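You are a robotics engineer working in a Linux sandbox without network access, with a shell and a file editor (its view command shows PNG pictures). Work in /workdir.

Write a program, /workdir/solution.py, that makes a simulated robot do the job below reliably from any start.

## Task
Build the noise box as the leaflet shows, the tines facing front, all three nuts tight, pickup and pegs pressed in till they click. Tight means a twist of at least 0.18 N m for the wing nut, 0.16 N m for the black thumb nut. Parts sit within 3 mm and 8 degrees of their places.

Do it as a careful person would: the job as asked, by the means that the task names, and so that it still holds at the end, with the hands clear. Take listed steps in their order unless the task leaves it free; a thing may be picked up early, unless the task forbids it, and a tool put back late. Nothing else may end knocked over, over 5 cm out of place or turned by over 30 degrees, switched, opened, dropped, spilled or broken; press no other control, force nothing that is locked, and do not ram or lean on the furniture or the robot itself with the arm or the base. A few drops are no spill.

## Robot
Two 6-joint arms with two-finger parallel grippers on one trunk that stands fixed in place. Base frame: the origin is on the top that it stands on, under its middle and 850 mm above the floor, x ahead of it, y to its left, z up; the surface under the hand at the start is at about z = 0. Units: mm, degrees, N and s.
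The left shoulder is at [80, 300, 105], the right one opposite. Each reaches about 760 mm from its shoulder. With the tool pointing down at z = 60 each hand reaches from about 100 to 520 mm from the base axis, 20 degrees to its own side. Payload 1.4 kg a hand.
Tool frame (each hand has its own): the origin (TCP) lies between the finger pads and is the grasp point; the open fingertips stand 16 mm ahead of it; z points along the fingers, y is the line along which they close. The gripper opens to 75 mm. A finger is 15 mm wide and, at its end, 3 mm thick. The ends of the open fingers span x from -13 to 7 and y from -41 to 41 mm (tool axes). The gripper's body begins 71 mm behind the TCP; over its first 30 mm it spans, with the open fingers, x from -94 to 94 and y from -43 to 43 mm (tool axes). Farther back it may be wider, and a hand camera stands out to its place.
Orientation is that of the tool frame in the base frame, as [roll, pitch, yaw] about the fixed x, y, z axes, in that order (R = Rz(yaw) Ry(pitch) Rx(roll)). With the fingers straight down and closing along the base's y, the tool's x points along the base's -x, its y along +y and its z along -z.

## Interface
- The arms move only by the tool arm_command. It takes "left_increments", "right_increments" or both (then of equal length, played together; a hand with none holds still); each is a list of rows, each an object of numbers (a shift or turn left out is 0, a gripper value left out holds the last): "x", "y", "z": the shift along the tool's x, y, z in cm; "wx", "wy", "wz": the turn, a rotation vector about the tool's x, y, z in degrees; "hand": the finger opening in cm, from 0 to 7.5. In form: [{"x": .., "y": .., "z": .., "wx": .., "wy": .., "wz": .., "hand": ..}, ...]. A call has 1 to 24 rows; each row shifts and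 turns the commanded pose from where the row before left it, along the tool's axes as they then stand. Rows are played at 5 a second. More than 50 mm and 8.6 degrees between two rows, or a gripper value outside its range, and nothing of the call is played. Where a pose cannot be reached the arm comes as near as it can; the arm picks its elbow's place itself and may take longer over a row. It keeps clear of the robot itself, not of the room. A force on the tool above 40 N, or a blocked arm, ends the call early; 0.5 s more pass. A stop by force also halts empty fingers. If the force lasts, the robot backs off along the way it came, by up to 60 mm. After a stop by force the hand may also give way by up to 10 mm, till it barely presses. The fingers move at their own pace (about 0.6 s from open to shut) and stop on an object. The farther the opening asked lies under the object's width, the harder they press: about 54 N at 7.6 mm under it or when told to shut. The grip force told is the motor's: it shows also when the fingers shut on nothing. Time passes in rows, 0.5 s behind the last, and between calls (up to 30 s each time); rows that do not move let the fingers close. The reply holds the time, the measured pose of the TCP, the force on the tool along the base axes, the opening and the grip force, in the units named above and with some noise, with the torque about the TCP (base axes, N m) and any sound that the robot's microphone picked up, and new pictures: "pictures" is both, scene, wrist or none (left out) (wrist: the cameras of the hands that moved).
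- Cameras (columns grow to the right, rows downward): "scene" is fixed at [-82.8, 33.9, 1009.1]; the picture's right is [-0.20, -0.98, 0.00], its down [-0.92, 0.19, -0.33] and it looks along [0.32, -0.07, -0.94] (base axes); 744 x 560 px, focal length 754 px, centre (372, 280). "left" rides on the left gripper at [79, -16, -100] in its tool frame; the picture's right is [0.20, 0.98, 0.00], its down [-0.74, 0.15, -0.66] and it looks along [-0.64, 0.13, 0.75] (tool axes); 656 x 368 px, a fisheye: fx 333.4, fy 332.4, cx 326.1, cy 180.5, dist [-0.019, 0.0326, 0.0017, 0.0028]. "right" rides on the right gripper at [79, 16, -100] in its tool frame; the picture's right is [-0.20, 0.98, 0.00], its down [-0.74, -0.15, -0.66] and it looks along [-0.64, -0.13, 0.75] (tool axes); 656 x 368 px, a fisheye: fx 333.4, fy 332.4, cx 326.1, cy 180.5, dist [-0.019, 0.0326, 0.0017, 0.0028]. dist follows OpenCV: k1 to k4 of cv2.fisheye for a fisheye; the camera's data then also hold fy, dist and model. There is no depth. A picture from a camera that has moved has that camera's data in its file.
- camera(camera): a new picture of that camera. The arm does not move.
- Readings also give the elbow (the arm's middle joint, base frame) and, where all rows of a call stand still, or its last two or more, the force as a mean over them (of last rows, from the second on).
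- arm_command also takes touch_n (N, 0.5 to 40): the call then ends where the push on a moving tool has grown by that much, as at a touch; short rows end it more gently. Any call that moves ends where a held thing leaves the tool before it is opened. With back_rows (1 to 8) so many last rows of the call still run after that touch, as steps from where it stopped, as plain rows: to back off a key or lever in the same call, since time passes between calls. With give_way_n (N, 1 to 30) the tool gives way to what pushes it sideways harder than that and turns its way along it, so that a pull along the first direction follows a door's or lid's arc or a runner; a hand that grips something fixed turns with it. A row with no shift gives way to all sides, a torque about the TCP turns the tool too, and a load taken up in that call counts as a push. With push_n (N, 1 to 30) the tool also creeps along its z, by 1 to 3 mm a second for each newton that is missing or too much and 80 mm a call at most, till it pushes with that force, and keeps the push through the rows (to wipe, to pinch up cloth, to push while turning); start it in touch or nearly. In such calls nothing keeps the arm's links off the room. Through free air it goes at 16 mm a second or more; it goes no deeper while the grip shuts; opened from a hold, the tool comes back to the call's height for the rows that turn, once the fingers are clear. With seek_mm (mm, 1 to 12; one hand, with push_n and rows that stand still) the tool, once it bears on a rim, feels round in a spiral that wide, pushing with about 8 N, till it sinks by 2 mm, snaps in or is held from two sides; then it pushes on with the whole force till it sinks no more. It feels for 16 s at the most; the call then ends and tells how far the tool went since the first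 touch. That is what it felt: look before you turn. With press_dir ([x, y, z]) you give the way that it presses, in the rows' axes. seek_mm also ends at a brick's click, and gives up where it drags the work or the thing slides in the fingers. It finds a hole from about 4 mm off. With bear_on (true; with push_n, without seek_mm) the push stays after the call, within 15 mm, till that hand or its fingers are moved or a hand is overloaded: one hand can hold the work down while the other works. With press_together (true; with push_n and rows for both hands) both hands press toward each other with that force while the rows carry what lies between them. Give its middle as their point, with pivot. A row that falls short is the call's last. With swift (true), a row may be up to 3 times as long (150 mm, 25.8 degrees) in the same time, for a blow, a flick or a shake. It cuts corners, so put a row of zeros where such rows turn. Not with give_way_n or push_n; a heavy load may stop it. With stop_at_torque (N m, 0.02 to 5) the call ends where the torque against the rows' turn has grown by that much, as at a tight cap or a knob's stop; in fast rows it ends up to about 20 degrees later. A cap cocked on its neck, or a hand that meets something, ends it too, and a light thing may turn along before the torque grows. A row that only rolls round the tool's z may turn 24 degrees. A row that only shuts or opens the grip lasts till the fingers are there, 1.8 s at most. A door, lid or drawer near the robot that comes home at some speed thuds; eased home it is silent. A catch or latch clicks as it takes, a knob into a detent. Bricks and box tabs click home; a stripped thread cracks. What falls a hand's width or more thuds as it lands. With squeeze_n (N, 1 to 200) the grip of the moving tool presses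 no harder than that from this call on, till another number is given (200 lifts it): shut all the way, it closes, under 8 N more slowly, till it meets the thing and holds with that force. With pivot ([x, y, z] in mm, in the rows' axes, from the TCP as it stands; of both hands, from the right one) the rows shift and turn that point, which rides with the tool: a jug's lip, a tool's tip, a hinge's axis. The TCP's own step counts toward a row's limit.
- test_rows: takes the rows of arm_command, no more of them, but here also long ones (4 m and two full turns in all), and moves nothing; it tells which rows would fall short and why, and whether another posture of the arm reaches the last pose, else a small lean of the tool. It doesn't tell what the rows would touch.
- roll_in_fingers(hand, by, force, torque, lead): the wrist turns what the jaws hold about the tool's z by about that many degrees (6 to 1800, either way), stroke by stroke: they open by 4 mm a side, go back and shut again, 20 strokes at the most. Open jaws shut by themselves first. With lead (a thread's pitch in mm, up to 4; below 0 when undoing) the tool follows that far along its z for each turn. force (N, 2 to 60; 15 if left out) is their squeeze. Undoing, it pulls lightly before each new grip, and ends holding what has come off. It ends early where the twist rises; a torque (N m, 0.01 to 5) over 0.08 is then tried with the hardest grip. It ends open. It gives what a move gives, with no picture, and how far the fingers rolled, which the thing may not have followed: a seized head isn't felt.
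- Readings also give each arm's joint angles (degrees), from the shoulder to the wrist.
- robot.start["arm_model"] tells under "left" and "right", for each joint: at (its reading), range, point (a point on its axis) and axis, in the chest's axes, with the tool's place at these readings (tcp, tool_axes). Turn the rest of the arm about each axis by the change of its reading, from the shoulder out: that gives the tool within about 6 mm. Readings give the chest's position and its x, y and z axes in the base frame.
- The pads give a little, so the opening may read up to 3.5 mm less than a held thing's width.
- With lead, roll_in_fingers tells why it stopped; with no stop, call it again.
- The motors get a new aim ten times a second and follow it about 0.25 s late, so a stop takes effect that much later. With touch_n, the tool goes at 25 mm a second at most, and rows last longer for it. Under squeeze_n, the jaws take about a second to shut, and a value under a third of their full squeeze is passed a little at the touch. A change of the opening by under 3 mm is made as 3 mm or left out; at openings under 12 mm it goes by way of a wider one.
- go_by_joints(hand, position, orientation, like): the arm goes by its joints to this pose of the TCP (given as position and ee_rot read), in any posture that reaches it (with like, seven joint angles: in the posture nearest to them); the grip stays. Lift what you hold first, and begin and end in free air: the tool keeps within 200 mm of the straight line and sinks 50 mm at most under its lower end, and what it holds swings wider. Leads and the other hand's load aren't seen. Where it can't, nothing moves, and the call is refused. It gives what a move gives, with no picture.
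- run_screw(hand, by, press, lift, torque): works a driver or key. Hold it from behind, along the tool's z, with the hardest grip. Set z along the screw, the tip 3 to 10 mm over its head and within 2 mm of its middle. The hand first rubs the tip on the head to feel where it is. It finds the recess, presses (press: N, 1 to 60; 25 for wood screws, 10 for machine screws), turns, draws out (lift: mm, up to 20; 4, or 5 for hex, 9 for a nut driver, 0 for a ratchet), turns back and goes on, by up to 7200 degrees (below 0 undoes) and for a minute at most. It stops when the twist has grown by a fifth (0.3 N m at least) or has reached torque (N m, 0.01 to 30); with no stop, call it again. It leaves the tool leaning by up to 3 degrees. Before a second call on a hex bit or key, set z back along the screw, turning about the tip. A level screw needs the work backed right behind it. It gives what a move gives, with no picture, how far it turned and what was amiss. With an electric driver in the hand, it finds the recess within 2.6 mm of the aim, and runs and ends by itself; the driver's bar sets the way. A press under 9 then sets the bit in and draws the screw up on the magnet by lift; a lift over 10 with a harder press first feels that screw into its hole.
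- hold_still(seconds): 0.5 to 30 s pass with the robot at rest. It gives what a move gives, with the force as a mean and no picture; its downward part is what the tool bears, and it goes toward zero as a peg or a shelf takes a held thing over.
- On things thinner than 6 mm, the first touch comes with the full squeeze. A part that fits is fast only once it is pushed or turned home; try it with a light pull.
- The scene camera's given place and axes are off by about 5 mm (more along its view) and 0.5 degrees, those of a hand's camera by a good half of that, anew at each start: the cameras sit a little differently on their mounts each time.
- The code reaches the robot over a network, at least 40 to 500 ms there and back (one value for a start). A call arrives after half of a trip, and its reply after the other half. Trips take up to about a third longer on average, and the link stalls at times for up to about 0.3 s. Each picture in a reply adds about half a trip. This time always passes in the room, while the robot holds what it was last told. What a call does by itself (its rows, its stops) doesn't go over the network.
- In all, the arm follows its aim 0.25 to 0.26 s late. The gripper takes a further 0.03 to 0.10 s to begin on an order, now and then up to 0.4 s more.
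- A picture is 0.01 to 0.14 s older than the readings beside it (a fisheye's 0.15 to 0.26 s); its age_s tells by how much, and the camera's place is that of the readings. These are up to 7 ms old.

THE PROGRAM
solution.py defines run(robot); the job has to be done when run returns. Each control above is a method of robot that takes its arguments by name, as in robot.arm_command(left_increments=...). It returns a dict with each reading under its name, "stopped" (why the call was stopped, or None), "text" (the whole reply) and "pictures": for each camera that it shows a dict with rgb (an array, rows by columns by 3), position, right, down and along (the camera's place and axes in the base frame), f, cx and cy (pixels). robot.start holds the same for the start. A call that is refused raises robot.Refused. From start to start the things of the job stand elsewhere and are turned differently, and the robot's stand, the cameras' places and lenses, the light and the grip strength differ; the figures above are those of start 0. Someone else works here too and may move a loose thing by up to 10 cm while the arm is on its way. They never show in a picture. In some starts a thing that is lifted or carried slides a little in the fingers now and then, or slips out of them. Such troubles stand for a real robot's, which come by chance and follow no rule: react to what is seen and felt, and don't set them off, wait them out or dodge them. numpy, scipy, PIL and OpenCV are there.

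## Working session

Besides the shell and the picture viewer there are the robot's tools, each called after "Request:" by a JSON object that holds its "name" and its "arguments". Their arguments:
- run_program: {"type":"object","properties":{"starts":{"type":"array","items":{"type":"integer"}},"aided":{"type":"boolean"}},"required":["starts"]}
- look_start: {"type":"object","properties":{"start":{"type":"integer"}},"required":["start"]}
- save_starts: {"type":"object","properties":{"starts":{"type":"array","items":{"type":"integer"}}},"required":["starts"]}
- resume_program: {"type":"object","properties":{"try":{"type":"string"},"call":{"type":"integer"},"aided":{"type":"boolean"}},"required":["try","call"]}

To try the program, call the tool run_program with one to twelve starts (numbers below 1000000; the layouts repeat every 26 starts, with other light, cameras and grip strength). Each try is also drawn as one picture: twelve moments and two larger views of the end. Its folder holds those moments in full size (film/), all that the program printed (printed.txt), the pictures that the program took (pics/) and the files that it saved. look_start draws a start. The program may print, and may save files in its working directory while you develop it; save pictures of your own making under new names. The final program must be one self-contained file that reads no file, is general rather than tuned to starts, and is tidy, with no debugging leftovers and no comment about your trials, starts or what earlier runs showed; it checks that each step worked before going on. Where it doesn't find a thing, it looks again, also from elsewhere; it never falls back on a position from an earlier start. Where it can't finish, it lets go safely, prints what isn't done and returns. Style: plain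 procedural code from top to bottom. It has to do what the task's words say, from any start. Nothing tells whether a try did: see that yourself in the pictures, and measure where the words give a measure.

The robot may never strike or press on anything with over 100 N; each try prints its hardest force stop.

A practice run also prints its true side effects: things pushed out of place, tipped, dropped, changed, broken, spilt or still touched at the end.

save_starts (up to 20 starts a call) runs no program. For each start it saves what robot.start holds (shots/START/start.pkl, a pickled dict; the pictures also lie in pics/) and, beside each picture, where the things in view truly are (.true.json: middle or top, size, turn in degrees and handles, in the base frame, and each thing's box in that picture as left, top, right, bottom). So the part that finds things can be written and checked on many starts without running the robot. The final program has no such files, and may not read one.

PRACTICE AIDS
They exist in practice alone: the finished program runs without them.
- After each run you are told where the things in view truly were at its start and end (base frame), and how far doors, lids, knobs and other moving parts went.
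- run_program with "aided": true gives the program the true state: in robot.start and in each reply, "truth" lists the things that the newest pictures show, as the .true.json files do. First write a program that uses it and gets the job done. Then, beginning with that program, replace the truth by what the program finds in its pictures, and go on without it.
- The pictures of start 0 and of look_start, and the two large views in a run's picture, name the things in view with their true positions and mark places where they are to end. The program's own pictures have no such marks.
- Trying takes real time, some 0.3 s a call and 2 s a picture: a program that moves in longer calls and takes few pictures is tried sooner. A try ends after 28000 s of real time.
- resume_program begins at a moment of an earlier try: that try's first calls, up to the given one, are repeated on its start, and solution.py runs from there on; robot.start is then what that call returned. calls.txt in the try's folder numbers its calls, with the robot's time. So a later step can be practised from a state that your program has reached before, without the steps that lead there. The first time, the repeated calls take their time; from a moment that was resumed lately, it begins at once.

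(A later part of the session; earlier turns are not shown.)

```bash
cd /workdir; cat src/j_steps.py
```

```text
# ---------------------------------------------------------------- looking around

LOOKOUTS = ((400, -290, 0), (200, -290, 0), (400, -90, 0), (100, -130, 0), (420, 100, 0), (250, 230, 0), (100, 120, 0))


def need(done, complaint):
    if not done:
        raise RuntimeError(complaint)


def park(hand):
    if np.abs(arms[hand]['q'] - PARKED).max() > 5:
        need(travel(hand, PARKED), f'the {hand} arm found no way to its rest')


def make_room(hand):
    park('left' if hand == 'right' else 'right')
    resume(hand)


def look_toward(target, eyes):
    """A picture of a point from a free hand, with a new eye that is added to the list. None if there is no such view."""
    for hand in sorted(SIDE, key=lambda hand: -SIDE[hand] * target[1]):
        if not arms[hand]['load']:
            make_room(hand)
            if travel(hand, viewpoint(hand, np.array(target, float), eyes)):
                set_fingers(hand, 75)
                picture = snap(hand)
                if 'box' in layout():
                    picture['box seen'] = see_box(picture)
                eyes.append(true_camera(hand)[:3, 3])
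                return picture
    return None


def calibrate(hand):
    """Shows the fingers and the box to a hand's camera from several places."""
    side, seen = SIDE[hand], 0
    for x, y, z, turn in ((-40, 30, 170, 0), (-90, 0, 150, 45), (-10, 50, 130, -45), (-70, 40, 115, 0)):
        tips = place(landmark('box'), (x * side, y, z))
        if travel(hand, raised(hand, tool_pose(tips, azimuth_of(hand, tips) + turn * side, 0), 0)):
            for opening in () if seen else (50, 75):
                set_fingers(hand, opening)
                see_fingers(snap(hand))
            picture = snap(hand)
            seen += bool(see(picture, 'box'))
            if seen > 1:
                notice(picture)
    need(seen > 1, f'the {hand} camera does not find the box')
    park(hand)


def search_box():
    eyes = []
    for count in range(4):
        picture = look_toward((250, 0, BOX_TOP), eyes) if count else snap('scene')
        if picture and find_box(picture):
            return
    need(False, 'the box is not found')


def crossing(eyes, points):
    """The point nearest to the lines of sight from some eyes to some points, and by how much they miss it."""
    across = [np.eye(3) - np.outer(line, line) / (line @ line) for line in np.subtract(points, eyes)]
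    point = np.linalg.solve(sum(across), sum(A @ eye for A, eye in zip(across, eyes)))
    return point, max(length(A @ (point - eye)) for A, eye in zip(across, eyes))


def locate_peg(name, eye):
    """Looks at a fallen peg from another side, since one picture leaves its height and its slope open."""
    ends, eyes, sightings = np.array([(0, 0, 17), (0, 0, PEG_LENGTHS[name] - 8)]), [eye], [(eye, things[name])]
    for _ in range(3):
        picture = look_toward(place(things[name], ends.mean(0)), eyes)
        T, worth = best_sighting(picture, name) if picture else (None, 0)
        if worth > 1.15 and not lies(T):
            return note_part(name, T)
        for eye, X in sightings if worth > 0.9 else ():
            (foot, a), (head, b) = (crossing((eye, eyes[-1]), (place(X, end), place(T, end))) for end in ends)
            x, y, z = head - foot
            if max(a, b) < 7 and abs(length(head - foot) - length(ends[1] - ends[0])) < 12 and length(eye - eyes[-1]) > 70:
                turn = rz(np.degrees(np.arctan2(y, x))) @ ry(np.degrees(np.arctan2(np.hypot(x, y), z)))
                return note_part(name, pose(turn, foot) @ shift(*-ends[0]))
        sightings += [(eyes[-1], T)] if worth > 0.9 else []


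def search(name):
    """Looks for a thing: where it was last, where the scene camera suspects it, and all over the table."""
    if name in (*things, *lost) and name in FALLS:
        fallen.add(name)
    name = 'stand' if name in racked else name
    if name in things:
        lost[name] = things.pop(name)
    eyes = {}
    for _ in range(3):
        last = [tuple(lost[name][:2, 3]) + (10,)] if name in lost else []
        for target in last + last + ['hint', *LOOKOUTS]:
            if target == 'hint':
                for hand in SIDE:
                    park(hand)
                hint = best_sighting(snap('scene'), name)[0]
                target = LOOKOUTS[0] if hint is None else tuple(hint[:3, 3])
            picture = look_toward(target, eyes.setdefault(target, []))
            if picture:
                notice(picture)
            if name in things:
                if name in SOCKETS and lies(things[name]):
                    locate_peg(name, eyes[target][-1])
                return
    need(False, f'the {name} is not found')


def survey():
    """Finds everything, and learns where the hands truly are."""
    picture = developed(session['robot'].start['pictures']['scene'], 'scene')
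    find_leaflet(picture)
    box_seen = find_box(picture)
    for hand in SIDE:
        resume(hand)
        back_off(hand)
        park(hand)
    if not box_seen:
        search_box()
    box_as_given = landmark('box')
    for hand in SIDE:
        calibrate(hand)
    if box_seen:
        session['scene'] = landmark('box') @ inverse(box_as_given) @ session['scene']
    for name in loose_things():
        if name not in things:
            search(name)


# ---------------------------------------------------------------- taking a part

def back_off(hand):
    follow(hand, [raised(hand, true_tool(hand), 15), raised(hand, true_tool(hand), 45)], 80)


def look_at_part(picture, name):
    """Measures the part that is the landmark. A peg that fits badly as it is believed to stand may lean in its hole."""
    before = copy.deepcopy(belief)
    seen = see(picture, name) or 0
    if name in SOCKETS and seen < (0.75 if 'peg' in name else 0.45) and not lies(things[name]):
        upright = dict(belief)
        belief.update(before)
        set_landmark('part', landmark('part'), (6, 6, 0.5, 4, 4, 0.01))
        leaning = see(picture, name) or 0
        if leaning < seen + 0.15:
            belief.update(upright)
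        seen = max(seen, leaning)
    things[name] = landmark('part')
    return seen


def hover_over(name):
    """Brings the best hand over a part, following it if it has been moved; gives the plan for its grip."""
    for _ in range(6):
        plan = name in things and plan_grip(name)
        if not plan:
            search(name)
            plan = plan_grip(name)
        need(plan, f'there is no room to take the {name}')
        hand, expected = plan['hand'], things[name]
        make_room(hand)
        session['trying'] = hand, expected @ plan['grip']
        set_fingers(hand, plan['opening'])
        height = max(head_room(name, plan['grip']) + 22, 55)
        need(travel(hand, raised(hand, expected @ plan['grip'], height)), f'there is no way to the {name}')
        picture = snap(hand)
        see_box(picture)
        notice(picture)
        moved = gap(expected, things[name])
        if length(moved[:3]) < 12 and length(moved[3:]) < 12:
            lean = (3 if name in SOCKETS else 1) if lies(expected) else 0.01
            set_landmark('part', things[name], (3, 3, 2 if on_axis(name, expected) else max(lean, 0.5), lean, lean,
                                                3 if name in PERIODS or lies(expected) else 0.01))
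            if not look_at_part(picture, name):
                session['tried'].append(session.pop('trying'))
                search(name)
            elif not lies(expected) or size_of(gap(expected @ plan['grip'], things[name] @ plan['grip']) / ROUGH) < 1.5:
                return plan
    need(False, f'the {name} is not seen clearly')


def take(name):
    """Shuts the fingers on a part; gives the hand."""
    plan = hover_over(name)
    hand, grip = plan['hand'], plan['grip']

    def look():
        picture = snap(hand)
        see_box(picture)
        need(look_at_part(picture, name), f'the {name} is no longer in its place')
    above = shift(0, 0, head_room(name, grip))
    need(follow(hand, [joints_for(hand, above @ things[name] @ grip)], 80), f'the way to the {name} is blocked')
    look()
    settle(hand, above @ things[name] @ grip, ROUGH, TIPS[:3, 3], 4)
    need(glide(hand, shift(0, 0, 2) @ things[name] @ grip), f'the way to the {name} is blocked')
    for _ in range(3):
        look()
        if size_of(miss(hand, things[name] @ grip, TIPS[:3, 3]) / GRASP) < 1.3:
            break
        settle(hand, things[name] @ grip, GRASP, TIPS[:3, 3], 6)
    need(size_of(miss(hand, things[name] @ grip, TIPS[:3, 3]) / GRASP) < 3, f'the fingers do not get round the {name}')
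    need(abs(set_fingers(hand, 0) + 1.2 - plan['width']) < 3, f'the fingers missed the {name}')
    picture = snap(hand)
    see_box(picture)
    origin = things.pop(name)
    offset = untwist(inverse(true_tool(hand) @ TIPS) @ origin @ grip @ TIPS) * (1, 0, 1, 0, 1, 0)
    arms[hand]['load'] = {'name': name, 'pose': TIPS @ twist(offset) @ inverse(grip @ TIPS), 'turn': 0, 'share': 0,
                          'origin': origin, 'fits': plan['fits'], 'clicks': session['clicks']}
    racked.discard(name)
    lost.pop(name, None)
    see_load(picture, (0.7, 0.3, 0.3, 0.5, 1, 0.5))
    return hand


def holds(hand):
    return arms[hand]['opening'] > 2


def look_at_load(hand, spread=(0.2, 0.1, 0.1, 0.2, 0.4, 0.2)):
    name = arms[hand]['load']['name']
    need(holds(hand), f'the {name} has slipped out')
    picture = snap(hand)
    box_seen = see_box(picture)
    need(see_load(picture, spread), f'the {name} is not seen in the fingers')
    return box_seen


def lift(hand):
    """Raises the held part clear of the ground, or of its bolt, unless it is so already."""
    load = arms[hand]['load']
    name, T = load['name'], true_tool(hand) @ load['pose']
    height = entry_height(name) + 11 - off_seat(hand)[1] if on_axis(name, T) else load['origin'][2, 3] + 24 - T[2, 3]
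    if height > 6:
        need(glide(hand, shift(0, 0, height) @ true_tool(hand)), f'the {name} cannot be lifted')


def set_aside(hand):
    """Sets the held part down in the open."""
    load = arms[hand]['load']
    name = load['name']
    lift(hand)
    see_load(snap(hand), (0.5, 0.1, 0.5, 0.2, 1, 0.2))
    T = plan_release(hand)
    need(T is not None and travel(hand, raised(hand, T, 35)), f'the {name} cannot be set down')
    see_box(snap(hand))
    glide(hand, shift(0, 0, 10) @ T)
    settle(hand, shift(0, 0, 8) @ T, (4, 4, 1.5, 2, 2, 4), TIPS[:3, 3], 5)
    dip(hand, 10)
    lost[name], arms[hand]['load'] = true_tool(hand) @ load['pose'], None
    set_fingers(hand, min(arms[hand]['opening'] + 15, 75))
    back_off(hand)


def fetch(name):
    """Takes a part so that it can be fitted, and gives the hand. A fallen part may have to be set right first."""
    for _ in range(5):
        hand = take(name)
        if arms[hand]['load']['fits']:
            return hand
        set_aside(hand)
    need(False, f'the {name} does not come upright')


# ---------------------------------------------------------------- fitting a part

ROUGH = np.array([3, 3, 6, 3, 3, 5])
GRASP = np.array([0.8, 0.8, 0.8, 1.3, 1.3, 1.6])
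FINE = np.array([0.4, 0.4, 1.0, 1.2, 1.2, 1.2])


def tool_over_seat(hand, height):
    load = arms[hand]['load']
    return seat_pose(load['name'], height) @ pose(rz(load['turn'])) @ inverse(load['pose'])


def load_in_box(hand):
    return inverse(landmark('box')) @ true_tool(hand) @ arms[hand]['load']['pose']


def off_seat(hand):
    """How far the held part is beside its seat, and how far over it."""
    name = arms[hand]['load']['name']
    hole = (0, 0, CROWNS.get(name, 0))
    offset = place(load_in_box(hand), hole) - hole - SEATS[name]
    return length(offset[:2]), offset[2]


def look_at_seat(hand):
    need(look_at_load(hand), 'the box is not seen')


def line_up(hand, entry, height, slack, aside):
    """Holds the part that high over its entry, where a dip will bring it onto it."""
    load = arms[hand]['load']
    tolerance = slack * FINE * (1, 1, 1, 1, 1, 0.6 if load['name'] in ('bridge', 'comb') else 4)
    for count in range(5):
        q = joints_for(hand, tool_over_seat(hand, entry - 1.5) @ shift(*aside, 0))
        need(q is not None, f'the place of the {load["name"]} is out of reach')
        T, hole = true_tool(hand, q - shoulder_step(hand, q, height + 1.5)), place(load['pose'], (0, 0, CROWNS.get(load['name'], 0)))
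        if size_of(miss(hand, T, hole) / tolerance) < 1.2 + 0.1 * count:
            return
        settle(hand, T, tolerance, hole, 8)
        look_at_seat(hand)


def is_threaded(hand):
    """Whether the held part is on its bolt or in its hole."""
    name, (beside, over) = arms[hand]['load']['name'], off_seat(hand)
    slack, depth = (2.2, 2) if 'nut' in name else (4.5, 5 if name in SOCKETS else 3.5)
    return beside < slack and -5 < over < entry_height(name) - CROWNS.get(name, 0) - depth


def press(hand, force, lean=0):
    """Pushes the held part toward its seat, leaning it by that much about the line along which the fingers close."""
    foot = arms[hand]['load']['pose'][:3, 3]
    bear_down(hand, tool_over_seat(hand, 0) @ pose(ry(lean), foot) @ shift(*-foot), foot, force)
    box_may_slide(0.5)
    look_at_seat(hand)


def feel_height(hand, height):
    """Corrects the held part's distance from the camera, which pictures tell badly, by the height at which it has landed."""
    load, (beside, over) = arms[hand]['load'], off_seat(hand)
    if beside < 6 and abs(over - height) < 5:
        sight = load['pose'][:3, 3] - camera_seat(hand)[:3, 3]
        load['pose'] = shift(*(0.8 * sight * (height - over) / (true_tool(hand)[2, :3] @ sight))) @ load['pose']


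def probe(hand, entry, aside):
    """Lowers the held part on its entry, that far aside, as far as it goes."""
    line_up(hand, entry, 7, 3, aside)
    line_up(hand, entry, 4, 1, aside)
    dip(hand, off_seat(hand)[1] - entry + 10)
    box_may_slide(0.3)
    look_at_seat(hand)


def draw_back(hand, entry):
    dip(hand, off_seat(hand)[1] - entry - 7)
    look_at_seat(hand)


def thread_on(hand):
    """Brings the held part onto its bolt or into its hole. A nut first feels for the bolt's tip with its rim."""
    load, turn = arms[hand]['load'], plan_turn(hand)
    name, crown = load['name'], CROWNS.get(load['name'], 0)
    need(turn is not None, f'the {name} cannot be fitted as it is held')
    load['turn'], entry = turn, entry_height(name) - crown
    session['trying'] = hand, tool_over_seat(hand, 0)
    need(travel(hand, raised(hand, tool_over_seat(hand, entry + crown + 12), 0)), f'the {name} did not get to its place')
    look_at_seat(hand)
    if crown:
        glide(hand, tool_over_seat(hand, entry + 10), 30)
        look_at_seat(hand)
    if 'nut' in name:
        probe(hand, entry, (0, 4.3))
        feel_height(hand, entry - 1)
        draw_back(hand, entry)
    for aside in ((0, 0), (0, 0), (0, 0), (1.3, 0), (-1.3, 0), (0, 0.8), (0, -0.8)):
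        probe(hand, entry, aside)
        if name in SOCKETS and not is_threaded(hand) and off_seat(hand)[0] < 2.5:
            press(hand, 9)
        if is_threaded(hand):
            return
        if 'nut' not in name:
            feel_height(hand, entry - 1)
        draw_back(hand, entry)
    need(False, f'the {name} does not go on')


def let_go(hand, opening):
    name = arms[hand]['load']['name']
    mounted[name], arms[hand]['load'] = upright_on_seat(name, load_in_box(hand)), None
    set_fingers(hand, opening)


def look_at_mounted(hand, name, height, turn):
    picture = snap(hand)
    box_may_slide(0.5)
    see_box(picture)
    return see_mounted(picture, name, height, turn if name in PERIODS else 0)


def is_down(name):
    return mounted[name][2, 3] < SEATS[name][2] + 3.5


def press_home(hand):
    """Pushes the held part down till it clicks: harder and harder, and rocking it in case it is wedged."""
    load = arms[hand]['load']
    for force, lean in ((12, 0), (20, 0), (26, 0), (26, 4), (26, -4), (32, 0), (26, 8), (26, -8), (37, 0)):
        if session['clicks'] == load['clicks']:
            beside, over = off_seat(hand)
            need(beside < 5 and over > -5, f'the {load["name"]} has left its hole')
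            press(hand, force, lean)
    need(session['clicks'] > load['clicks'], f'the {load["name"]} does not click')
    clicked.add(load['name'])


def set_down(hand):
    """Lowers the held part along its bolt or into its hole, and leaves it on its seat."""
    name = arms[hand]['load']['name']
    if name in PRESSED:
        press_home(hand)
    for depth in () if name in PRESSED else (3, 7, 12):
        glide(hand, tool_over_seat(hand, -depth), 30)
        box_may_slide(1)
        look_at_seat(hand)
        if off_seat(hand)[1] < 2:
            break
    let_go(hand, min(GRIPS[name][1] + 12, 75))
    back_off(hand)
    need(look_at_mounted(hand, name, 5, 3), f'the {name} is not seen on its seat')
    need(is_down(name), f'the {name} is not down on its seat')


# ---------------------------------------------------------------- screwing a nut down

def swing(hand, T, name, angles, rise=0):
    """Joint angles for the tool at pose T, turned about a nut's bolt by each angle, as far as the arm gets."""
    axis, path = seat_pose(name), []
    for angle in angles:
        q = joints_for(hand, axis @ pose(rz(angle), (0, 0, rise)) @ inverse(axis) @ T)
        if q is None or abs(q[5]) > 110 or (path and abs(q[5] - path[-1][5]) > 30):
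            break
        path.append(q)
    return path


def twist_of(hand):
    return session['reply'][hand + '_wrist_torque'][2]


def turn_nut(hand, name):
    """Turns the gripped nut as far as the wrist goes, or till it is tight. Gives the angle and whether it is tight."""
    start, tight = true_tool(hand), False
    if not (follow(hand, swing(hand, start, name, range(-6, -200, -6), -6), 200, stop_at_torque=0.12) and twist_of(hand) < 0.2):
        for q in swing(hand, true_tool(hand), name, range(-6, -200, -6), -8):
            play(hand, [q + REST] * 3)
            tight = twist_of(hand) > (0.42 if 'wing' in name else 0.34)
            if tight or not holds(hand):
                break
    return (yaw_of(start) - yaw_of(true_tool(hand)) + 30) % 360 - 30, tight


def nut_grip(name, heading):
    return landmark('box') @ mounted[name] @ tool_pose(GRIPS[name][0], heading, 0)


def nut_opening(name):
    return 48 if 'wing' in name else 40


def grip_nut_anew(hand, name):
    """Takes the nut with the hand and from the side that leave the longest stroke; gives that hand."""
    _, side, heading = max((len(swing(side, nut_grip(name, heading), name, range(0, -200, -10))) + 3 * (side == hand), side, heading)
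                           for side in SIDE for heading in ((0, 180) if 'wing' in name else range(0, 360, 20)))
    back = swing(side, nut_grip(name, heading), name, range(0, -200, -10), 8)
    need(back, f'the {name} is out of reach')
    apart = [np.abs(q - arms[side]['q']).max() for q in back]
    if min(apart) < 25:
        follow(side, back[np.argmin(apart)::-1] + swing(side, nut_grip(name, heading), name, [0], 2), 200)
    else:
        back_off(hand)
        make_room(side)
        set_fingers(side, nut_opening(name))
        need(travel(side, raised(side, nut_grip(name, heading), 30)), f'there is no way to the {name}')
        look_at_mounted(side, name, 2, 12)
        glide(side, shift(0, 0, 3) @ nut_grip(name, heading))
    need(look_at_mounted(side, name, 2, 12) or look_at_mounted(side, name, 6, 90), f'the {name} is not seen on its bolt')
    settle(side, nut_grip(name, heading), (1, 1, 1, 1.5, 1.5, 4), TIPS[:3, 3], 6)
    need(abs(set_fingers(side, 0) + 1.2 - GRIPS[name][1]) < 3, f'the fingers missed the {name}')
    return side


def start_nut(hand):
    """Gives the held nut its first turn on the bolt, and leaves it there."""
    name = arms[hand]['load']['name']
    turn_nut(hand, name)
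    let_go(hand, nut_opening(name))


def screw_down(hand, name):
    """Screws a nut down on its bolt, stroke by stroke, till it is tight."""
    for _ in range(2 * int(entry_height(name)) + 12):
        hand = grip_nut_anew(hand, name)
        angle, tight = turn_nut(hand, name)
        set_fingers(hand, nut_opening(name))
        mounted[name] = mounted[name] @ pose(rz(-angle), (0, 0, -angle / 360))
        if tight:
            back_off(hand)
            need(look_at_mounted(hand, name, 2, 40), f'the {name} is not seen on its seat')
            need(is_down(name), f'the {name} binds before it is down')
            return
    need(False, f'the {name} does not get tight')
```

```bash
cd /workdir; cat src/k_run.py src/b_shapes.py; cat dev/exp15.py dev/exp12.py dev/sub.py; ls dev
```

```text
# ---------------------------------------------------------------- the job

ATTEMPTS = 8
TROUBLES = (RuntimeError, ValueError, LookupError)


def check_seat(name):
    """Looks whether a part that is in no hand is on its seat, and if so, how far down."""
    mounted.setdefault(name, shift(*SEATS[name]))
    eyes = []
    for _ in range(2):
        picture = look_toward(seat_pose(name)[:3, 3], eyes)
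        if picture and picture['box seen'] and see_mounted(picture, name, 8, 90 if 'wing' in name else 0):
            if not ('nut' in name or name in clicked or (name not in PRESSED and is_down(name))):
                things[name] = landmark('box') @ mounted.pop(name)
            return
    if name not in clicked:
        lost.setdefault(name, landmark('box') @ mounted.pop(name))


def mount(name):
    """Puts a part in its place, from whatever state an earlier attempt has left."""
    hand = next((hand for hand in SIDE if arms[hand]['load']), None)
    if hand is None and name not in things:
        check_seat(name)
    if name not in mounted:
        if hand is None or not is_threaded(hand):
            hand = hand or fetch(name)
            lift(hand)
            look_at_load(hand)
            thread_on(hand)
        (start_nut if 'nut' in name else set_down)(hand)
    need(name in mounted, f'the {name} is not on its seat')
    if 'nut' in name:
        screw_down(hand or 'right', name)


def recover(name, count):
    """Brings the hands into the open after a failed step; a part that is still held is let go at every other count."""
    if 'trying' in session:
        session['tried'].append(session.pop('trying'))
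    for hand, arm in arms.items():
        resume(hand)
        if arm['load'] and not holds(hand):
            lost[arm['load']['name']] = true_tool(hand) @ arm['load']['pose']
            arm['load'] = None
        if arm['load'] and count % 2 == 0 and is_threaded(hand):
            let_go(hand, arm['opening'] + 12)
        if arm['load'] and (count % (4 if name in SOCKETS else 2) == 0 or not arm['load']['fits']):
            set_aside(hand)
        if not arm['load'] and np.abs(arm['q'] - PARKED).max() > 5:
            set_fingers(hand, max(arm['opening'], GRIPS[name][1] + 12 if name in GRIPS else 75))
            back_off(hand)
            travel(hand, PARKED)


def attempt(name):
    """Does a step, with several attempts; tells whether it is done."""
    session['tried'] = []
    for count in range(ATTEMPTS):
        try:
            if count:
                recover(name, count)
            survey() if name == 'survey' else mount(name)
            return True
        except (*TROUBLES, session['robot'].Refused) as trouble:
            print(f'{name}: {trouble}')
    withdraw(name)
    return False


def withdraw(name):
    """Puts down what is still held and brings both hands to rest."""
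    for _ in range(3):
        try:
            return recover(name, 0)
        except (*TROUBLES, session['robot'].Refused) as trouble:
            print(f'{name}: {trouble}')


def run(robot):
    begin(robot)
    steps = ['survey', *SEATS]
    for name in [*steps, *SOCKETS]:
        if name in steps and attempt(name):
            steps.remove(name)
        elif name in steps and name not in SOCKETS:
            break
    withdraw('end')
    print('Not done: ' + ', '.join(steps) if steps else 'The noise box is built.')


# ---------------------------------------------------------------- shapes

def block(x0, x1, y0, y1, z0, z1):
    return np.array(list(itertools.product((x0, x1), (y0, y1), (z0, z1))), float)


def ring(x, y, z, radius, count=24):
    a = np.arange(count) * 2 * np.pi / count
    return np.stack([x + radius * np.cos(a), y + radius * np.sin(a), np.full(count, float(z))], 1)


def turned(profile, x=0, y=0, count=24):
    """The corners of a turned body, from the (radius, height) pairs of its profile."""
    return np.vstack([ring(x, y, z, radius, count) for radius, z in profile])


def circle(x, y, z, radius):
    return ring(x, y, z, radius, 48)[np.arange(49) % 48]


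def make_shape(solids, lines=(), under=(), bare=(), borders=(), step=0.5):
    """A thing made of convex solids, with points along all its edges.

    Lines are drawn on faces that look up, and under on those that look down. Bare solids are of steel, which has
    no colour of its own, and borders are lines above which the colour ends."""
    planes, edges = [], []
    for index, corners in enumerate([*solids, *bare]):
        hull = ConvexHull(corners)
        faces = hull.equations
        planes.append(faces[np.unique(faces.round(4), axis=0, return_index=True)[1]])
        for i, k in itertools.product(range(len(faces)), range(3)):
            j = hull.neighbors[i, k]
            bend = faces[i, :3] @ faces[j, :3]
            if j > i and bend < 0.9999:
                edges.append(np.r_[corners[np.delete(hull.simplices[i], k)].ravel(), faces[i, :3], faces[j, :3],
                                   bend < 0.6, index < len(solids)])
    for group, up in ((lines, 1), (under, -1)):
        edges += [np.r_[a, b, 0, 0, up, 0, 0, up, 1, 0] for line in group for a, b in zip(line, line[1:])]
    for line in borders:
        edges += [np.r_[a, b, 0, 0, 1, 0, 0, -0.5, 1, 1] for a, b in zip(line, line[1:])]
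    edges = np.array(edges)
    span = edges[:, 3:6] - edges[:, :3]
    counts = np.ceil(length(span) / step).astype(int)
    which = np.repeat(np.arange(len(edges)), counts)
    fraction = np.concatenate([(np.arange(n) + 0.5) / n for n in counts])
    return {'solids': [*solids, *bare], 'planes': planes, 'points': edges[which, :3] + fraction[:, None] * span[which],
            'steps': (span / counts[:, None])[which], 'face_a': edges[which, 6:9], 'face_b': edges[which, 9:12],
            'crease': edges[which, 12] > 0, 'painted': edges[which, 13] > 0, 'rank': np.arange(len(which)) * 0.618034 % 1}


"""the job without screwing, with parts let fall on their way"""
from dbg import *
import os, re
def make(chance=0.6, only=None, seed=0):
  def run(robot):
    start = int(re.findall(r'\d+', os.getcwd())[-1]); rng = np.random.default_rng(start + seed)
    R = hook(robot); lib.ATTEMPTS = 5; S = {'armed': False, 'want': None}
    lib.screw_down = lambda hand, name: lib.back_off(hand)
    p0 = lib.play
    def play_(hand, aims, opening=None, **o):
        load = arms[hand]['load']
        if not (S['armed'] and load and len(aims) > 6): return p0(hand, aims, opening, **o)
        S.update(armed=False, want=None)
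        k = int(rng.uniform(0.25, 1.0) * (len(aims) - 4)); rows, last = [], arms[hand]['aim']
        if k > 14: p0(hand, aims[:k - 8]); aims = aims[k - 8:]; k = 8; last = arms[hand]['aim']
        for i, q in enumerate(aims[:k + 3]):
            s = untwist(inverse(link_poses(hand, last)[-1]) @ link_poses(hand, q)[-1]) / (10, 10, 10, 1, 1, 1); last = q
            f = min(1, 4.9 / (length(s[:3]) + 1e-9), 8.5 / (length(s[3:]) + 1e-9))
            rows.append(dict(zip(('x', 'y', 'z', 'wx', 'wy', 'wz'), (s * f).tolist())))
        rows[k]['hand'] = min(arms[hand]['opening'] + 7, 75) / 10
        lib.note(R.arm_command(**{hand + '_increments': rows})); lib.resume(hand); S['fell'] = hand
        log('SLIP', load['name'], fmt(true_tool(hand)[:3, 3]))
        return False
    lib.play = play_
    h0 = lib.holds
    lib.holds = lambda hand: h0(hand) and S.get('fell') != hand
    l0, t0, r0 = lib.lift, lib.thread_on, lib.recover
    def lift_(hand):
        S['armed'] = S['want'] == 'lift'; l0(hand)
    def thread_(hand):
        S['armed'] = bool(S['want']); t0(hand)
    def recover_(name, count):
        r0(name, count)
        if S.pop('fell', None):
            S['truth'] = [(t['centre'], t.get('tilt')) for t in truth_now(R) if TN.get(t['name'], t['name']) in name]
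            log('FELL', S['truth']); save('fell ' + name)
    lib.lift, lib.thread_on, lib.recover = lift_, thread_, recover_
    begin(R); lib.attempt('survey'); out = []
    import io, contextlib
    for name in SEATS:
        drop = rng.random() < chance and (only is None or name in only); S.update(want=('lift' if rng.random() < 0.2 else 'way') if drop else None, truth=None)
        save('before ' + name); n0 = R.n; buf = io.StringIO()
        try:
            with contextlib.redirect_stdout(buf): ok = lib.attempt(name)
        except Exception: traceback.print_exc(file=sys.stdout); break
        said = [l.split(': ', 1)[1].replace('the ' + name, '') for l in buf.getvalue().strip().split('\n') if ': ' in l]
        if drop or said: print(name, 'OK' if ok else 'FAILED', f'{n0}+{R.n - n0}', re.sub(r'\.\d+| ', '', str(S['truth'])) if drop else 'nodrop', '|'.join(said[1 if drop else 0:]))
        if not ok and name in ('bridge', 'comb'): break
  return run
from dbg import *
import builtins
def run(robot):
    R = hook(robot); lib.ATTEMPTS = 4
    a0 = lib.attempt
    def attempt_(name):
        if name != 'survey': save('before ' + name)
        return a0(name)
    lib.attempt = attempt_
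    try: lib.run(R)
    except Exception: traceback.print_exc(file=sys.stdout)
    print('calls', R.n, 'time', session['reply']['time_s'])
def sub(f, *pairs):
    f = path(f); s = open(f).read()
    for a, b in zip(pairs[::2], pairs[1::2]):
        assert a in s, (f, a); s = s.replace(a, b)
    open(f, 'w').write(s)
def swap(f, name, text):
    """replace a whole top-level function"""
    import re
    f = path(f); s = open(f).read(); m = re.search(rf'^def {name}\(.*?(?=^\S|\Z)', s, re.S | re.M); assert m, name
    end = re.search(r'^\S', s[m.start() + 4:][s[m.start() + 4:].index('\n'):], re.M)
    stop = m.start() + 4 + s[m.start() + 4:].index('\n') + end.start() if end else len(s)
    open(f, 'w').write(s[:m.start()] + (text.strip('\n') + '\n\n\n' if text.strip() else '') + s[stop:])
def path(f): return f if "." in f else f"/workdir/src/{f}.py"
E.pkl
__pycache__
allF.pkl
b1.py
b2.py
b3.py
b4.py
b5.py
b6.py
base.py
build.py
cam.py
col.pkl
d1.py
d2.py
data.py
dbg.py
det0.pkl
det1.pkl
exp1.py
exp10.py
exp11.py
exp12.py
exp13.py
exp14.py
exp15.py
exp2.py
exp3.py
exp4.py
exp5.py
exp6.py
exp7.py
exp8.py
exp9.py
f1.py
f2.py
f3.py
f4.py
f5.py
f6.py
f7.py
fit0.py
g.pkl
g1.pkl
g1.py
g2.py
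g3.py
k1.py
k2.py
kin.py
lg.sh
lib.py
m1.py
m2.py
m3.py
p1.py
p1a.txt
p1b.txt
p2.py
p3.py
par.py
pas.py
q.py
q1.py
q2.py
q3.py
q4.py
q5.py
q6.py
q7.py
q8.py
q9.py
r1.py
r2.py
r3.py
r4.py
r5.py
rec.py
rp.py
s1.py
s10.py
s11.py
s12.py
s2.py
s3.py
s9.py
sheet.py
show.py
show2.py
sub.py
t1.py
t1.txt
t10.py
t2.py
t2.txt
t3.py
t4.py
t5.py
t6.py
t7.py
t8.py
t9.py
tn.py
tru.py
v1.py
v2.py
v3.py
views.pkl
vis.py
w1.py
w10.py
w2.py
w3.py
w4.py
w5.py
w6.py
w7.py
w8.py
w9.py
z1.py
z2.py
```

```bash
cd /workdir/dev; cat dbg.py w1.py w10.py exp14.py lg.sh show.py; ls /workdir; ls /workdir/tries 2>/dev/null | tail -40
```

```text
"""wraps lib functions for logging"""
from tru import *
from rec import Rec
import sys, time, traceback
LOG = {}
def log(*a):
    print(f"[{LOG['R'].n} {session['reply']['time_s']:.0f}s]", *a, file=LOG['f']); LOG['f'].flush()
def wrap_fn(name, after):
    f = getattr(lib, name)
    def g(*a, **k):
        n = LOG['R'].n; r = f(*a, **k); after(r, LOG['R'].n - n, *a, **k); return r
    setattr(lib, name, g)
def fmt(v): return '[' + ' '.join(f'{x:.1f}' for x in np.ravel(v)) + ']'
def pose_txt(T): return f'{fmt(T[:3, 3])} t{np.degrees(np.arccos(np.clip(T[2, 2], -1, 1))):.0f} h{np.degrees(np.arctan2(T[1, 2], T[0, 2])):.0f}'
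def hook(robot):
    R = Rec(robot); LOG.update(R=R, f=open('log.txt', 'w'), fits=open('fits.pkl', 'wb'), last=None, quiet=False)
    def a_fit(r, n, picture, shape, X, doubt, blockers=(), reaches=None):
        name = next((k for k, s in SHAPES.items() if s is shape), 'fingers'); h = picture['camera']
        r['count'] = int(r['edge'].get('found', np.zeros(1)).sum()); r['merit'] = lib.merit(picture, name, r) if name in PAINTS else 0
        LOG['last'] = (r, untwist(inverse(X) @ r['pose'])); r['start'] = X; LOG['both'] = LOG.get('both', [])[-1:] + [LOG['last']]
        if LOG['quiet'] and r['merit'] < 1.2: return
        pickle.dump(dict(name=name, n=R.n, cam=h, pose=r['pose'], start=X, share=r['share'], merit=r['merit'], pixels=r['edge']['pixels'].astype(np.float32), found=r['edge'].get('found'), k=LOG.get('k' + str(h), 0), quiet=LOG['quiet'],
                         C=camera_pose(picture), seat=camera_seat(h) if h in SIDE else None, opening=arms[h]['opening'] if h in SIDE else None, held=bool(h in SIDE and arms[h]['load']), layout=None if LOG['quiet'] else layout()), LOG['fits']); LOG['fits'].flush()
    wrap_fn('fit', a_fit)
    f0 = lib.sight
    def sight_(*a):
        LOG['quiet'] = True; r = f0(*a); LOG['quiet'] = False; LOG['last'] = None; return r
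    lib.sight = sight_
    n0 = lib.notice
    def notice_(p):
        old = dict(things); n0(p)
        log('  notice', '; '.join(f"{k} {pose_txt(T)}" + (f" moved {length(T[:3, 3] - old[k][:3, 3]):.0f}" if k in old else ' new') for k, T in things.items() if k not in racked and (k not in old or length(T[:3, 3] - old[k][:3, 3]) > 6)))
    lib.notice = notice_
    def a_snap(r, n, cam): LOG['k' + cam] = LOG.get('k' + cam, 0) + 1; LOG['last'] = None
    wrap_fn('snap', a_snap)
    def q(F): return f"{F['share']:.2f}/{F['merit']:.2f} {F['count']}"
    def a_see(r, n, picture, name, *a, **k):
        if LOG['last']: F, d = LOG['last']; log('  see', name, f'{r or 0:.1f}', q(F), fmt(d))
        LOG['last'] = None
    wrap_fn('see', a_see)
    def a_load(r, n, picture, *a, **k):
        hand = picture['camera']; L = arms[hand]['load']; X = lib.load_in_box(hand); (F, d), (G, e) = LOG['both'][-2:]
        took = r and np.allclose(L['pose'], camera_seat(hand) @ G['pose'])
        log('  load', r, q(F), fmt(d), f"SLID {q(G)} {fmt(untwist(inverse(F['start']) @ G['pose']))}" if took or not r else '', 'rel', fmt(untwist(inverse(shift(*SEATS[L['name']]) @ pose(rz(L['turn']))) @ X)), 'open', arms[hand]['opening'], 'F', fmt(session['reply'][hand + '_wrist_force']))
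    wrap_fn('see_load', a_load)
    def a_mounted(r, n, picture, name, *a, **k):
        F, d = LOG['last']; log('  mounted', name, r, q(F), 'z', f'{mounted[name][2, 3] - SEATS[name][2]:.1f} yaw {yaw_of(mounted[name]):.0f}')
    wrap_fn('see_mounted', a_mounted)
    wrap_fn('turn_nut', lambda r, n, hand, name: log(' turned', hand, f'{r[0]:.0f}', r[1], n, 'Tz', session['reply'][hand + '_wrist_torque'][2], 'box', fmt(belief['mean'][SLOT['box']])))
    wrap_fn('settle', lambda r, n, hand, T, tol, point=(0, 0, 0), *a, **k: log(' settle', r, n, fmt(miss(hand, T, point))))
    def a_bear(r, n, hand, T, point, force): log(' bear', force, r, fmt(miss(hand, T, point)), 'F', fmt(session['reply'][hand + '_wrist_force']))
    wrap_fn('bear_down', a_bear)
    wrap_fn('feel_height', lambda r, n, hand, h: log(' felt', fmt(lib.off_seat(hand))))
    wrap_fn('plan_turn', lambda r, n, hand: log(' turn', r))
    wrap_fn('dip', lambda r, n, hand, d: log(' dip', f'{d:.1f}', r))
    wrap_fn('glide', lambda r, n, hand, T, *a, **k: log(' glide', r, fmt(miss(hand, T, (0, 0, 0)))))
    wrap_fn('travel', lambda r, n, hand, q, *a, **k: log(' travel', hand, r, fmt(true_tool(hand)[:3, 3])))
    wrap_fn('plan_grip', lambda r, n, name, *a, **k: log('PLAN', name, r and (r['hand'], 'tilt %.0f' % np.degrees(np.arcsin(-r['grip'][2, 0]))), *(['fallen', pose_txt(things[name]), 'fits', r and r['fits'], r and 'world %.0f' % np.degrees(np.arcsin(-(things[name] @ r['grip'])[2, 0])), r and r['width']] if lib.lies(things[name]) else [])))
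    wrap_fn('plan_release', lambda r, n, hand: log('RELEASE', r is not None and (pose_txt(r @ arms[hand]['load']['pose']), 'world %.0f' % np.degrees(np.arctan2(-r[2, 0], -r[2, 2])), 'low %.0f' % place(r @ arms[hand]['load']['pose'], SHAPES[arms[hand]['load']['name']]['points'])[:, 2].min())))
    wrap_fn('locate_peg', lambda r, n, name, eye: log('LOCATED', pose_txt(things[name]), n))
    nd = lib.need
    def need_(done, c):
        if not done: log('TROUBLE', c)
        nd(done, c)
    lib.need = need_
    def a_note(r, n, reply):
        for l in reply.get('text', '').split('\n'):
            if 'heard' in l: log('SOUND', l, 'F', fmt(reply['left_wrist_force']), fmt(reply['right_wrist_force']))
        if reply.get('stopped'): log('STOP', reply['stopped'][:90])
    wrap_fn('note', a_note)
    return R


def truth_now(robot):
    return robot.camera(camera='scene').get('truth')
def save(tag=''):
    pickle.dump((belief, arms, things, mounted, {k: v for k, v in session.items() if k not in ('robot', 'reply')}, racked, clicked, lost, fallen), open(f'state{LOG["R"].n + LOG.get("base", 0)}.pkl', 'wb')); log('STATE', LOG['R'].n + LOG.get('base', 0), tag)
def restore(R, run, n):
    import glob
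    S = pickle.load(open(glob.glob(f'/workdir/runs/{run}*/state{n}.pkl')[0], 'rb'))
    for d, s in zip((belief, arms, things, mounted, session), S): d.update(s)
    from rec import records, full
    R.start = dict(R.start, pictures=full(records(glob.glob(f'/workdir/runs/0*_start' + run.split('start')[1] + '/pics/000_scene.png')[0].split('/')[3])[0][2])['pictures'])
    racked.intersection_update(S[5]); clicked.update(S[6] if len(S) > 6 else ()); lost.update(S[7] if len(S) > 7 else {}); fallen.update(S[8] if len(S) > 8 else ()); session.update(robot=R, reply=dict(R.start, time_s=R.start.get('time_s', 0))); LOG['base'] = n
# why is there no grip: w1.py RUN state name [x y z yaw]
from tru import *
import sys, glob
def load_state(run, n):
    s = int(run.split('start')[1]); d, T = shot(s % 26); begin(Fake(d))
    S = pickle.load(open(f'/workdir/runs/{run}/state{n}.pkl', 'rb'))
    for dd, ss in zip((belief, arms, things, mounted, session), S): dd.update(ss)
    racked.intersection_update(S[5]); clicked.update(S[6]); lost.update(S[7]); fallen.update(S[8])
if __name__ == '__main__':
    run, n, name = sys.argv[1], int(sys.argv[2]), sys.argv[3]
    load_state(run, n)
    if len(sys.argv) > 4:
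        x, y, z, yaw = map(float, sys.argv[4:8]); things[name] = pose(rz(yaw), (x, y, z))
    print('part', things[name][:3, 3].round(), yaw_of(things[name]), 'leaflet', things['leaflet'][:3, 3].round(), yaw_of(things['leaflet']), 'box', landmark('box')[:3, 3].round())
    for hand in SIDE:
        tips = place(grip_on(name, 0, 0), TIPS[:3, 3])
        at_pick, at_seat = (obstacles(hand, name, place(T, tips)) for T in (things[name], seat_pose(name)))
        wide = hand_balls(hand, min(GRIPS[name][1] + 22, 75)); rise = head_room(name, grip_on(name, 0, 0)) + 3
        for h in (0, 180) if name in PERIODS else range(0, 360, 30):
            out = []
            for tilt in (-40, -32, -24, -16, -8, 0, 8, 16, 24, 32, 40):
                T = things[name] @ grip_on(name, h, tilt); path = [joints_for(hand, shift(0, 0, z) @ T) for z in (-4, 0, rise / 2, rise)]
                s = seat_cost(hand, name, grip_on(name, h, tilt), at_seat)
                out.append(('--' if any(q is None for q in path) else '%.0f' % min(clearance(hand, q, wide, at_pick, 20) for q in path[1:])) + ('/%.0f' % s if s < np.inf else '/x'))
            print(hand, h, ' '.join(out))
import sys, glob, pickle, numpy as np, cv2
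from tru import *
from show import fits, tile
from sheet import sheet
ims = []
for run, n in (('028_start27', 899), ('027_start72', 920), ('027_start6', 899), ('028_start16', 925), ('027_start56', 888), ('027_start63', 944)):
    d = [d for d in fits(run) if d['n'] == n and d['held'] and not d['quiet'] and d['name'] != 'box'][0]
    uv = d['pixels']; top = uv[uv[:, 1] < uv[:, 1].min() + 60]
    e = dict(d, pixels=top, found=None)
    ims.append(tile([e], 500, False, margin=8))
sheet(ims, 3)
"""recovers the dropped parts"""
from dbg import *
def rescue(R, names):
    for name in names:
        t0, n0 = session['reply']['time_s'], R.n
        try:
            if name in SOCKETS or name == 'black sleeve': ok = lib.attempt(name)
            else:
                m0 = lib.mount
                def mount_(name):
                    hand = lib.fetch(name); lib.lift(hand); lib.look_at_load(hand); lib.set_aside(hand); things[name] = lost.pop(name); lib.park(hand)
                lib.mount = mount_
                try: ok = lib.attempt(name)
                finally: lib.mount = m0
            if not ok: lib.withdraw(name)
        except Exception: traceback.print_exc(file=sys.stdout); return
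        print('==', name, ok, f'calls {n0}-{R.n}', round(session['reply']['time_s'] - t0), 's'); save('after ' + name)
def resumed(run, n, names=None, attempts=3):
    def go(robot):
        R = hook(robot); restore(R, run, n); lib.ATTEMPTS = attempts
        rescue(R, names or list(lost))
    return go
#!/bin/bash
# lg.sh run from to [all]
awk -v a=$2 -v b=$3 '{n=substr($1,2)+0} n>=a && n<=b' /workdir/runs/$1/log.txt | if [ -z "$4" ]; then grep -v "see box 0\.[0-9]\|notice $"; else cat; fi | sed 's/  */ /g; s/ [0-9]*s\]/]/; s/ open [0-9.]* F/ F/; s/True/T/; s/-0\.0/0/g; s/\b0\.0\b/0/g' | cut -c1-150
"""show.py run cols size  n[:name] ...  -> crops of the fits made after call n"""
import sys, pickle, glob, cv2, numpy as np
from sheet import sheet
def fits(run):
    run = min(glob.glob(f'/workdir/runs/{run}*'), key=len); f = open(run + '/fits.pkl', 'rb'); out = []
    files = {c: sorted(glob.glob(f'{run}/pics/*_{c}.png'), key=lambda x: int(x.split('/')[-1].split('_')[0])) for c in ('left', 'right', 'scene')}
    while True:
        try: d = pickle.load(f)
        except Exception: return out
        if d['cam'] and d['k'] < len(files[d['cam']]): d['file'] = files[d['cam']][d['k']]; out.append(d)
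def tile(ds, size, dots=True, margin=14, gamma=.75, whole=False):
    im = cv2.imread(ds[0]['file']); im = (255 * (im / 255.) ** gamma).astype(np.uint8); uv = ds[-1]['pixels']
    if whole or not len(uv): k = size / im.shape[1]; o = np.zeros(2); out = (size, int(im.shape[0] * k))
    else: c = (uv.min(0) + uv.max(0)) / 2; r = int(np.ptp(uv, axis=0).max() / 2 + margin); o = np.round(c - r); k = size / (2 * r); out = (size, size)
    im = cv2.warpAffine(im, np.array([[k, 0, (0.5 - o[0]) * k - .5], [0, k, (0.5 - o[1]) * k - .5]]), out, flags=cv2.INTER_CUBIC)
    for d in ds if dots else []:
        for u, r in zip(d['pixels'], d['found'] if d['found'] is not None else np.zeros(len(d['pixels']))):
            cv2.circle(im, tuple(np.round(((u - o + .5) * k - .5) * 8).astype(int).tolist()), 8, (0, 255, 0) if r else (0, 0, 255), -1, cv2.LINE_AA, 3)
    cv2.putText(im, f"{ds[-1]['n']} {ds[-1]['name']} {ds[-1]['share']:.2f}", (3, 14), 0, .45, (0, 255, 255), 1); return im
if __name__ == '__main__':
    F = fits(sys.argv[1]); ims = []
    for a in sys.argv[4:]:
        whole, dots = 'w' in a, 'r' not in a; n = int(a.strip('wrq')); ds = [d for d in F if d['n'] == n and (d['quiet'] == ('q' in a))]
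        if ds: ims.append(tile(ds, int(sys.argv[3]), dots, whole=whole))
        else: print('no fit at', n)
    sheet(ims, int(sys.argv[2]))
dev
pics
runs
shots
solution.py
src
src_v031
start0
v
```

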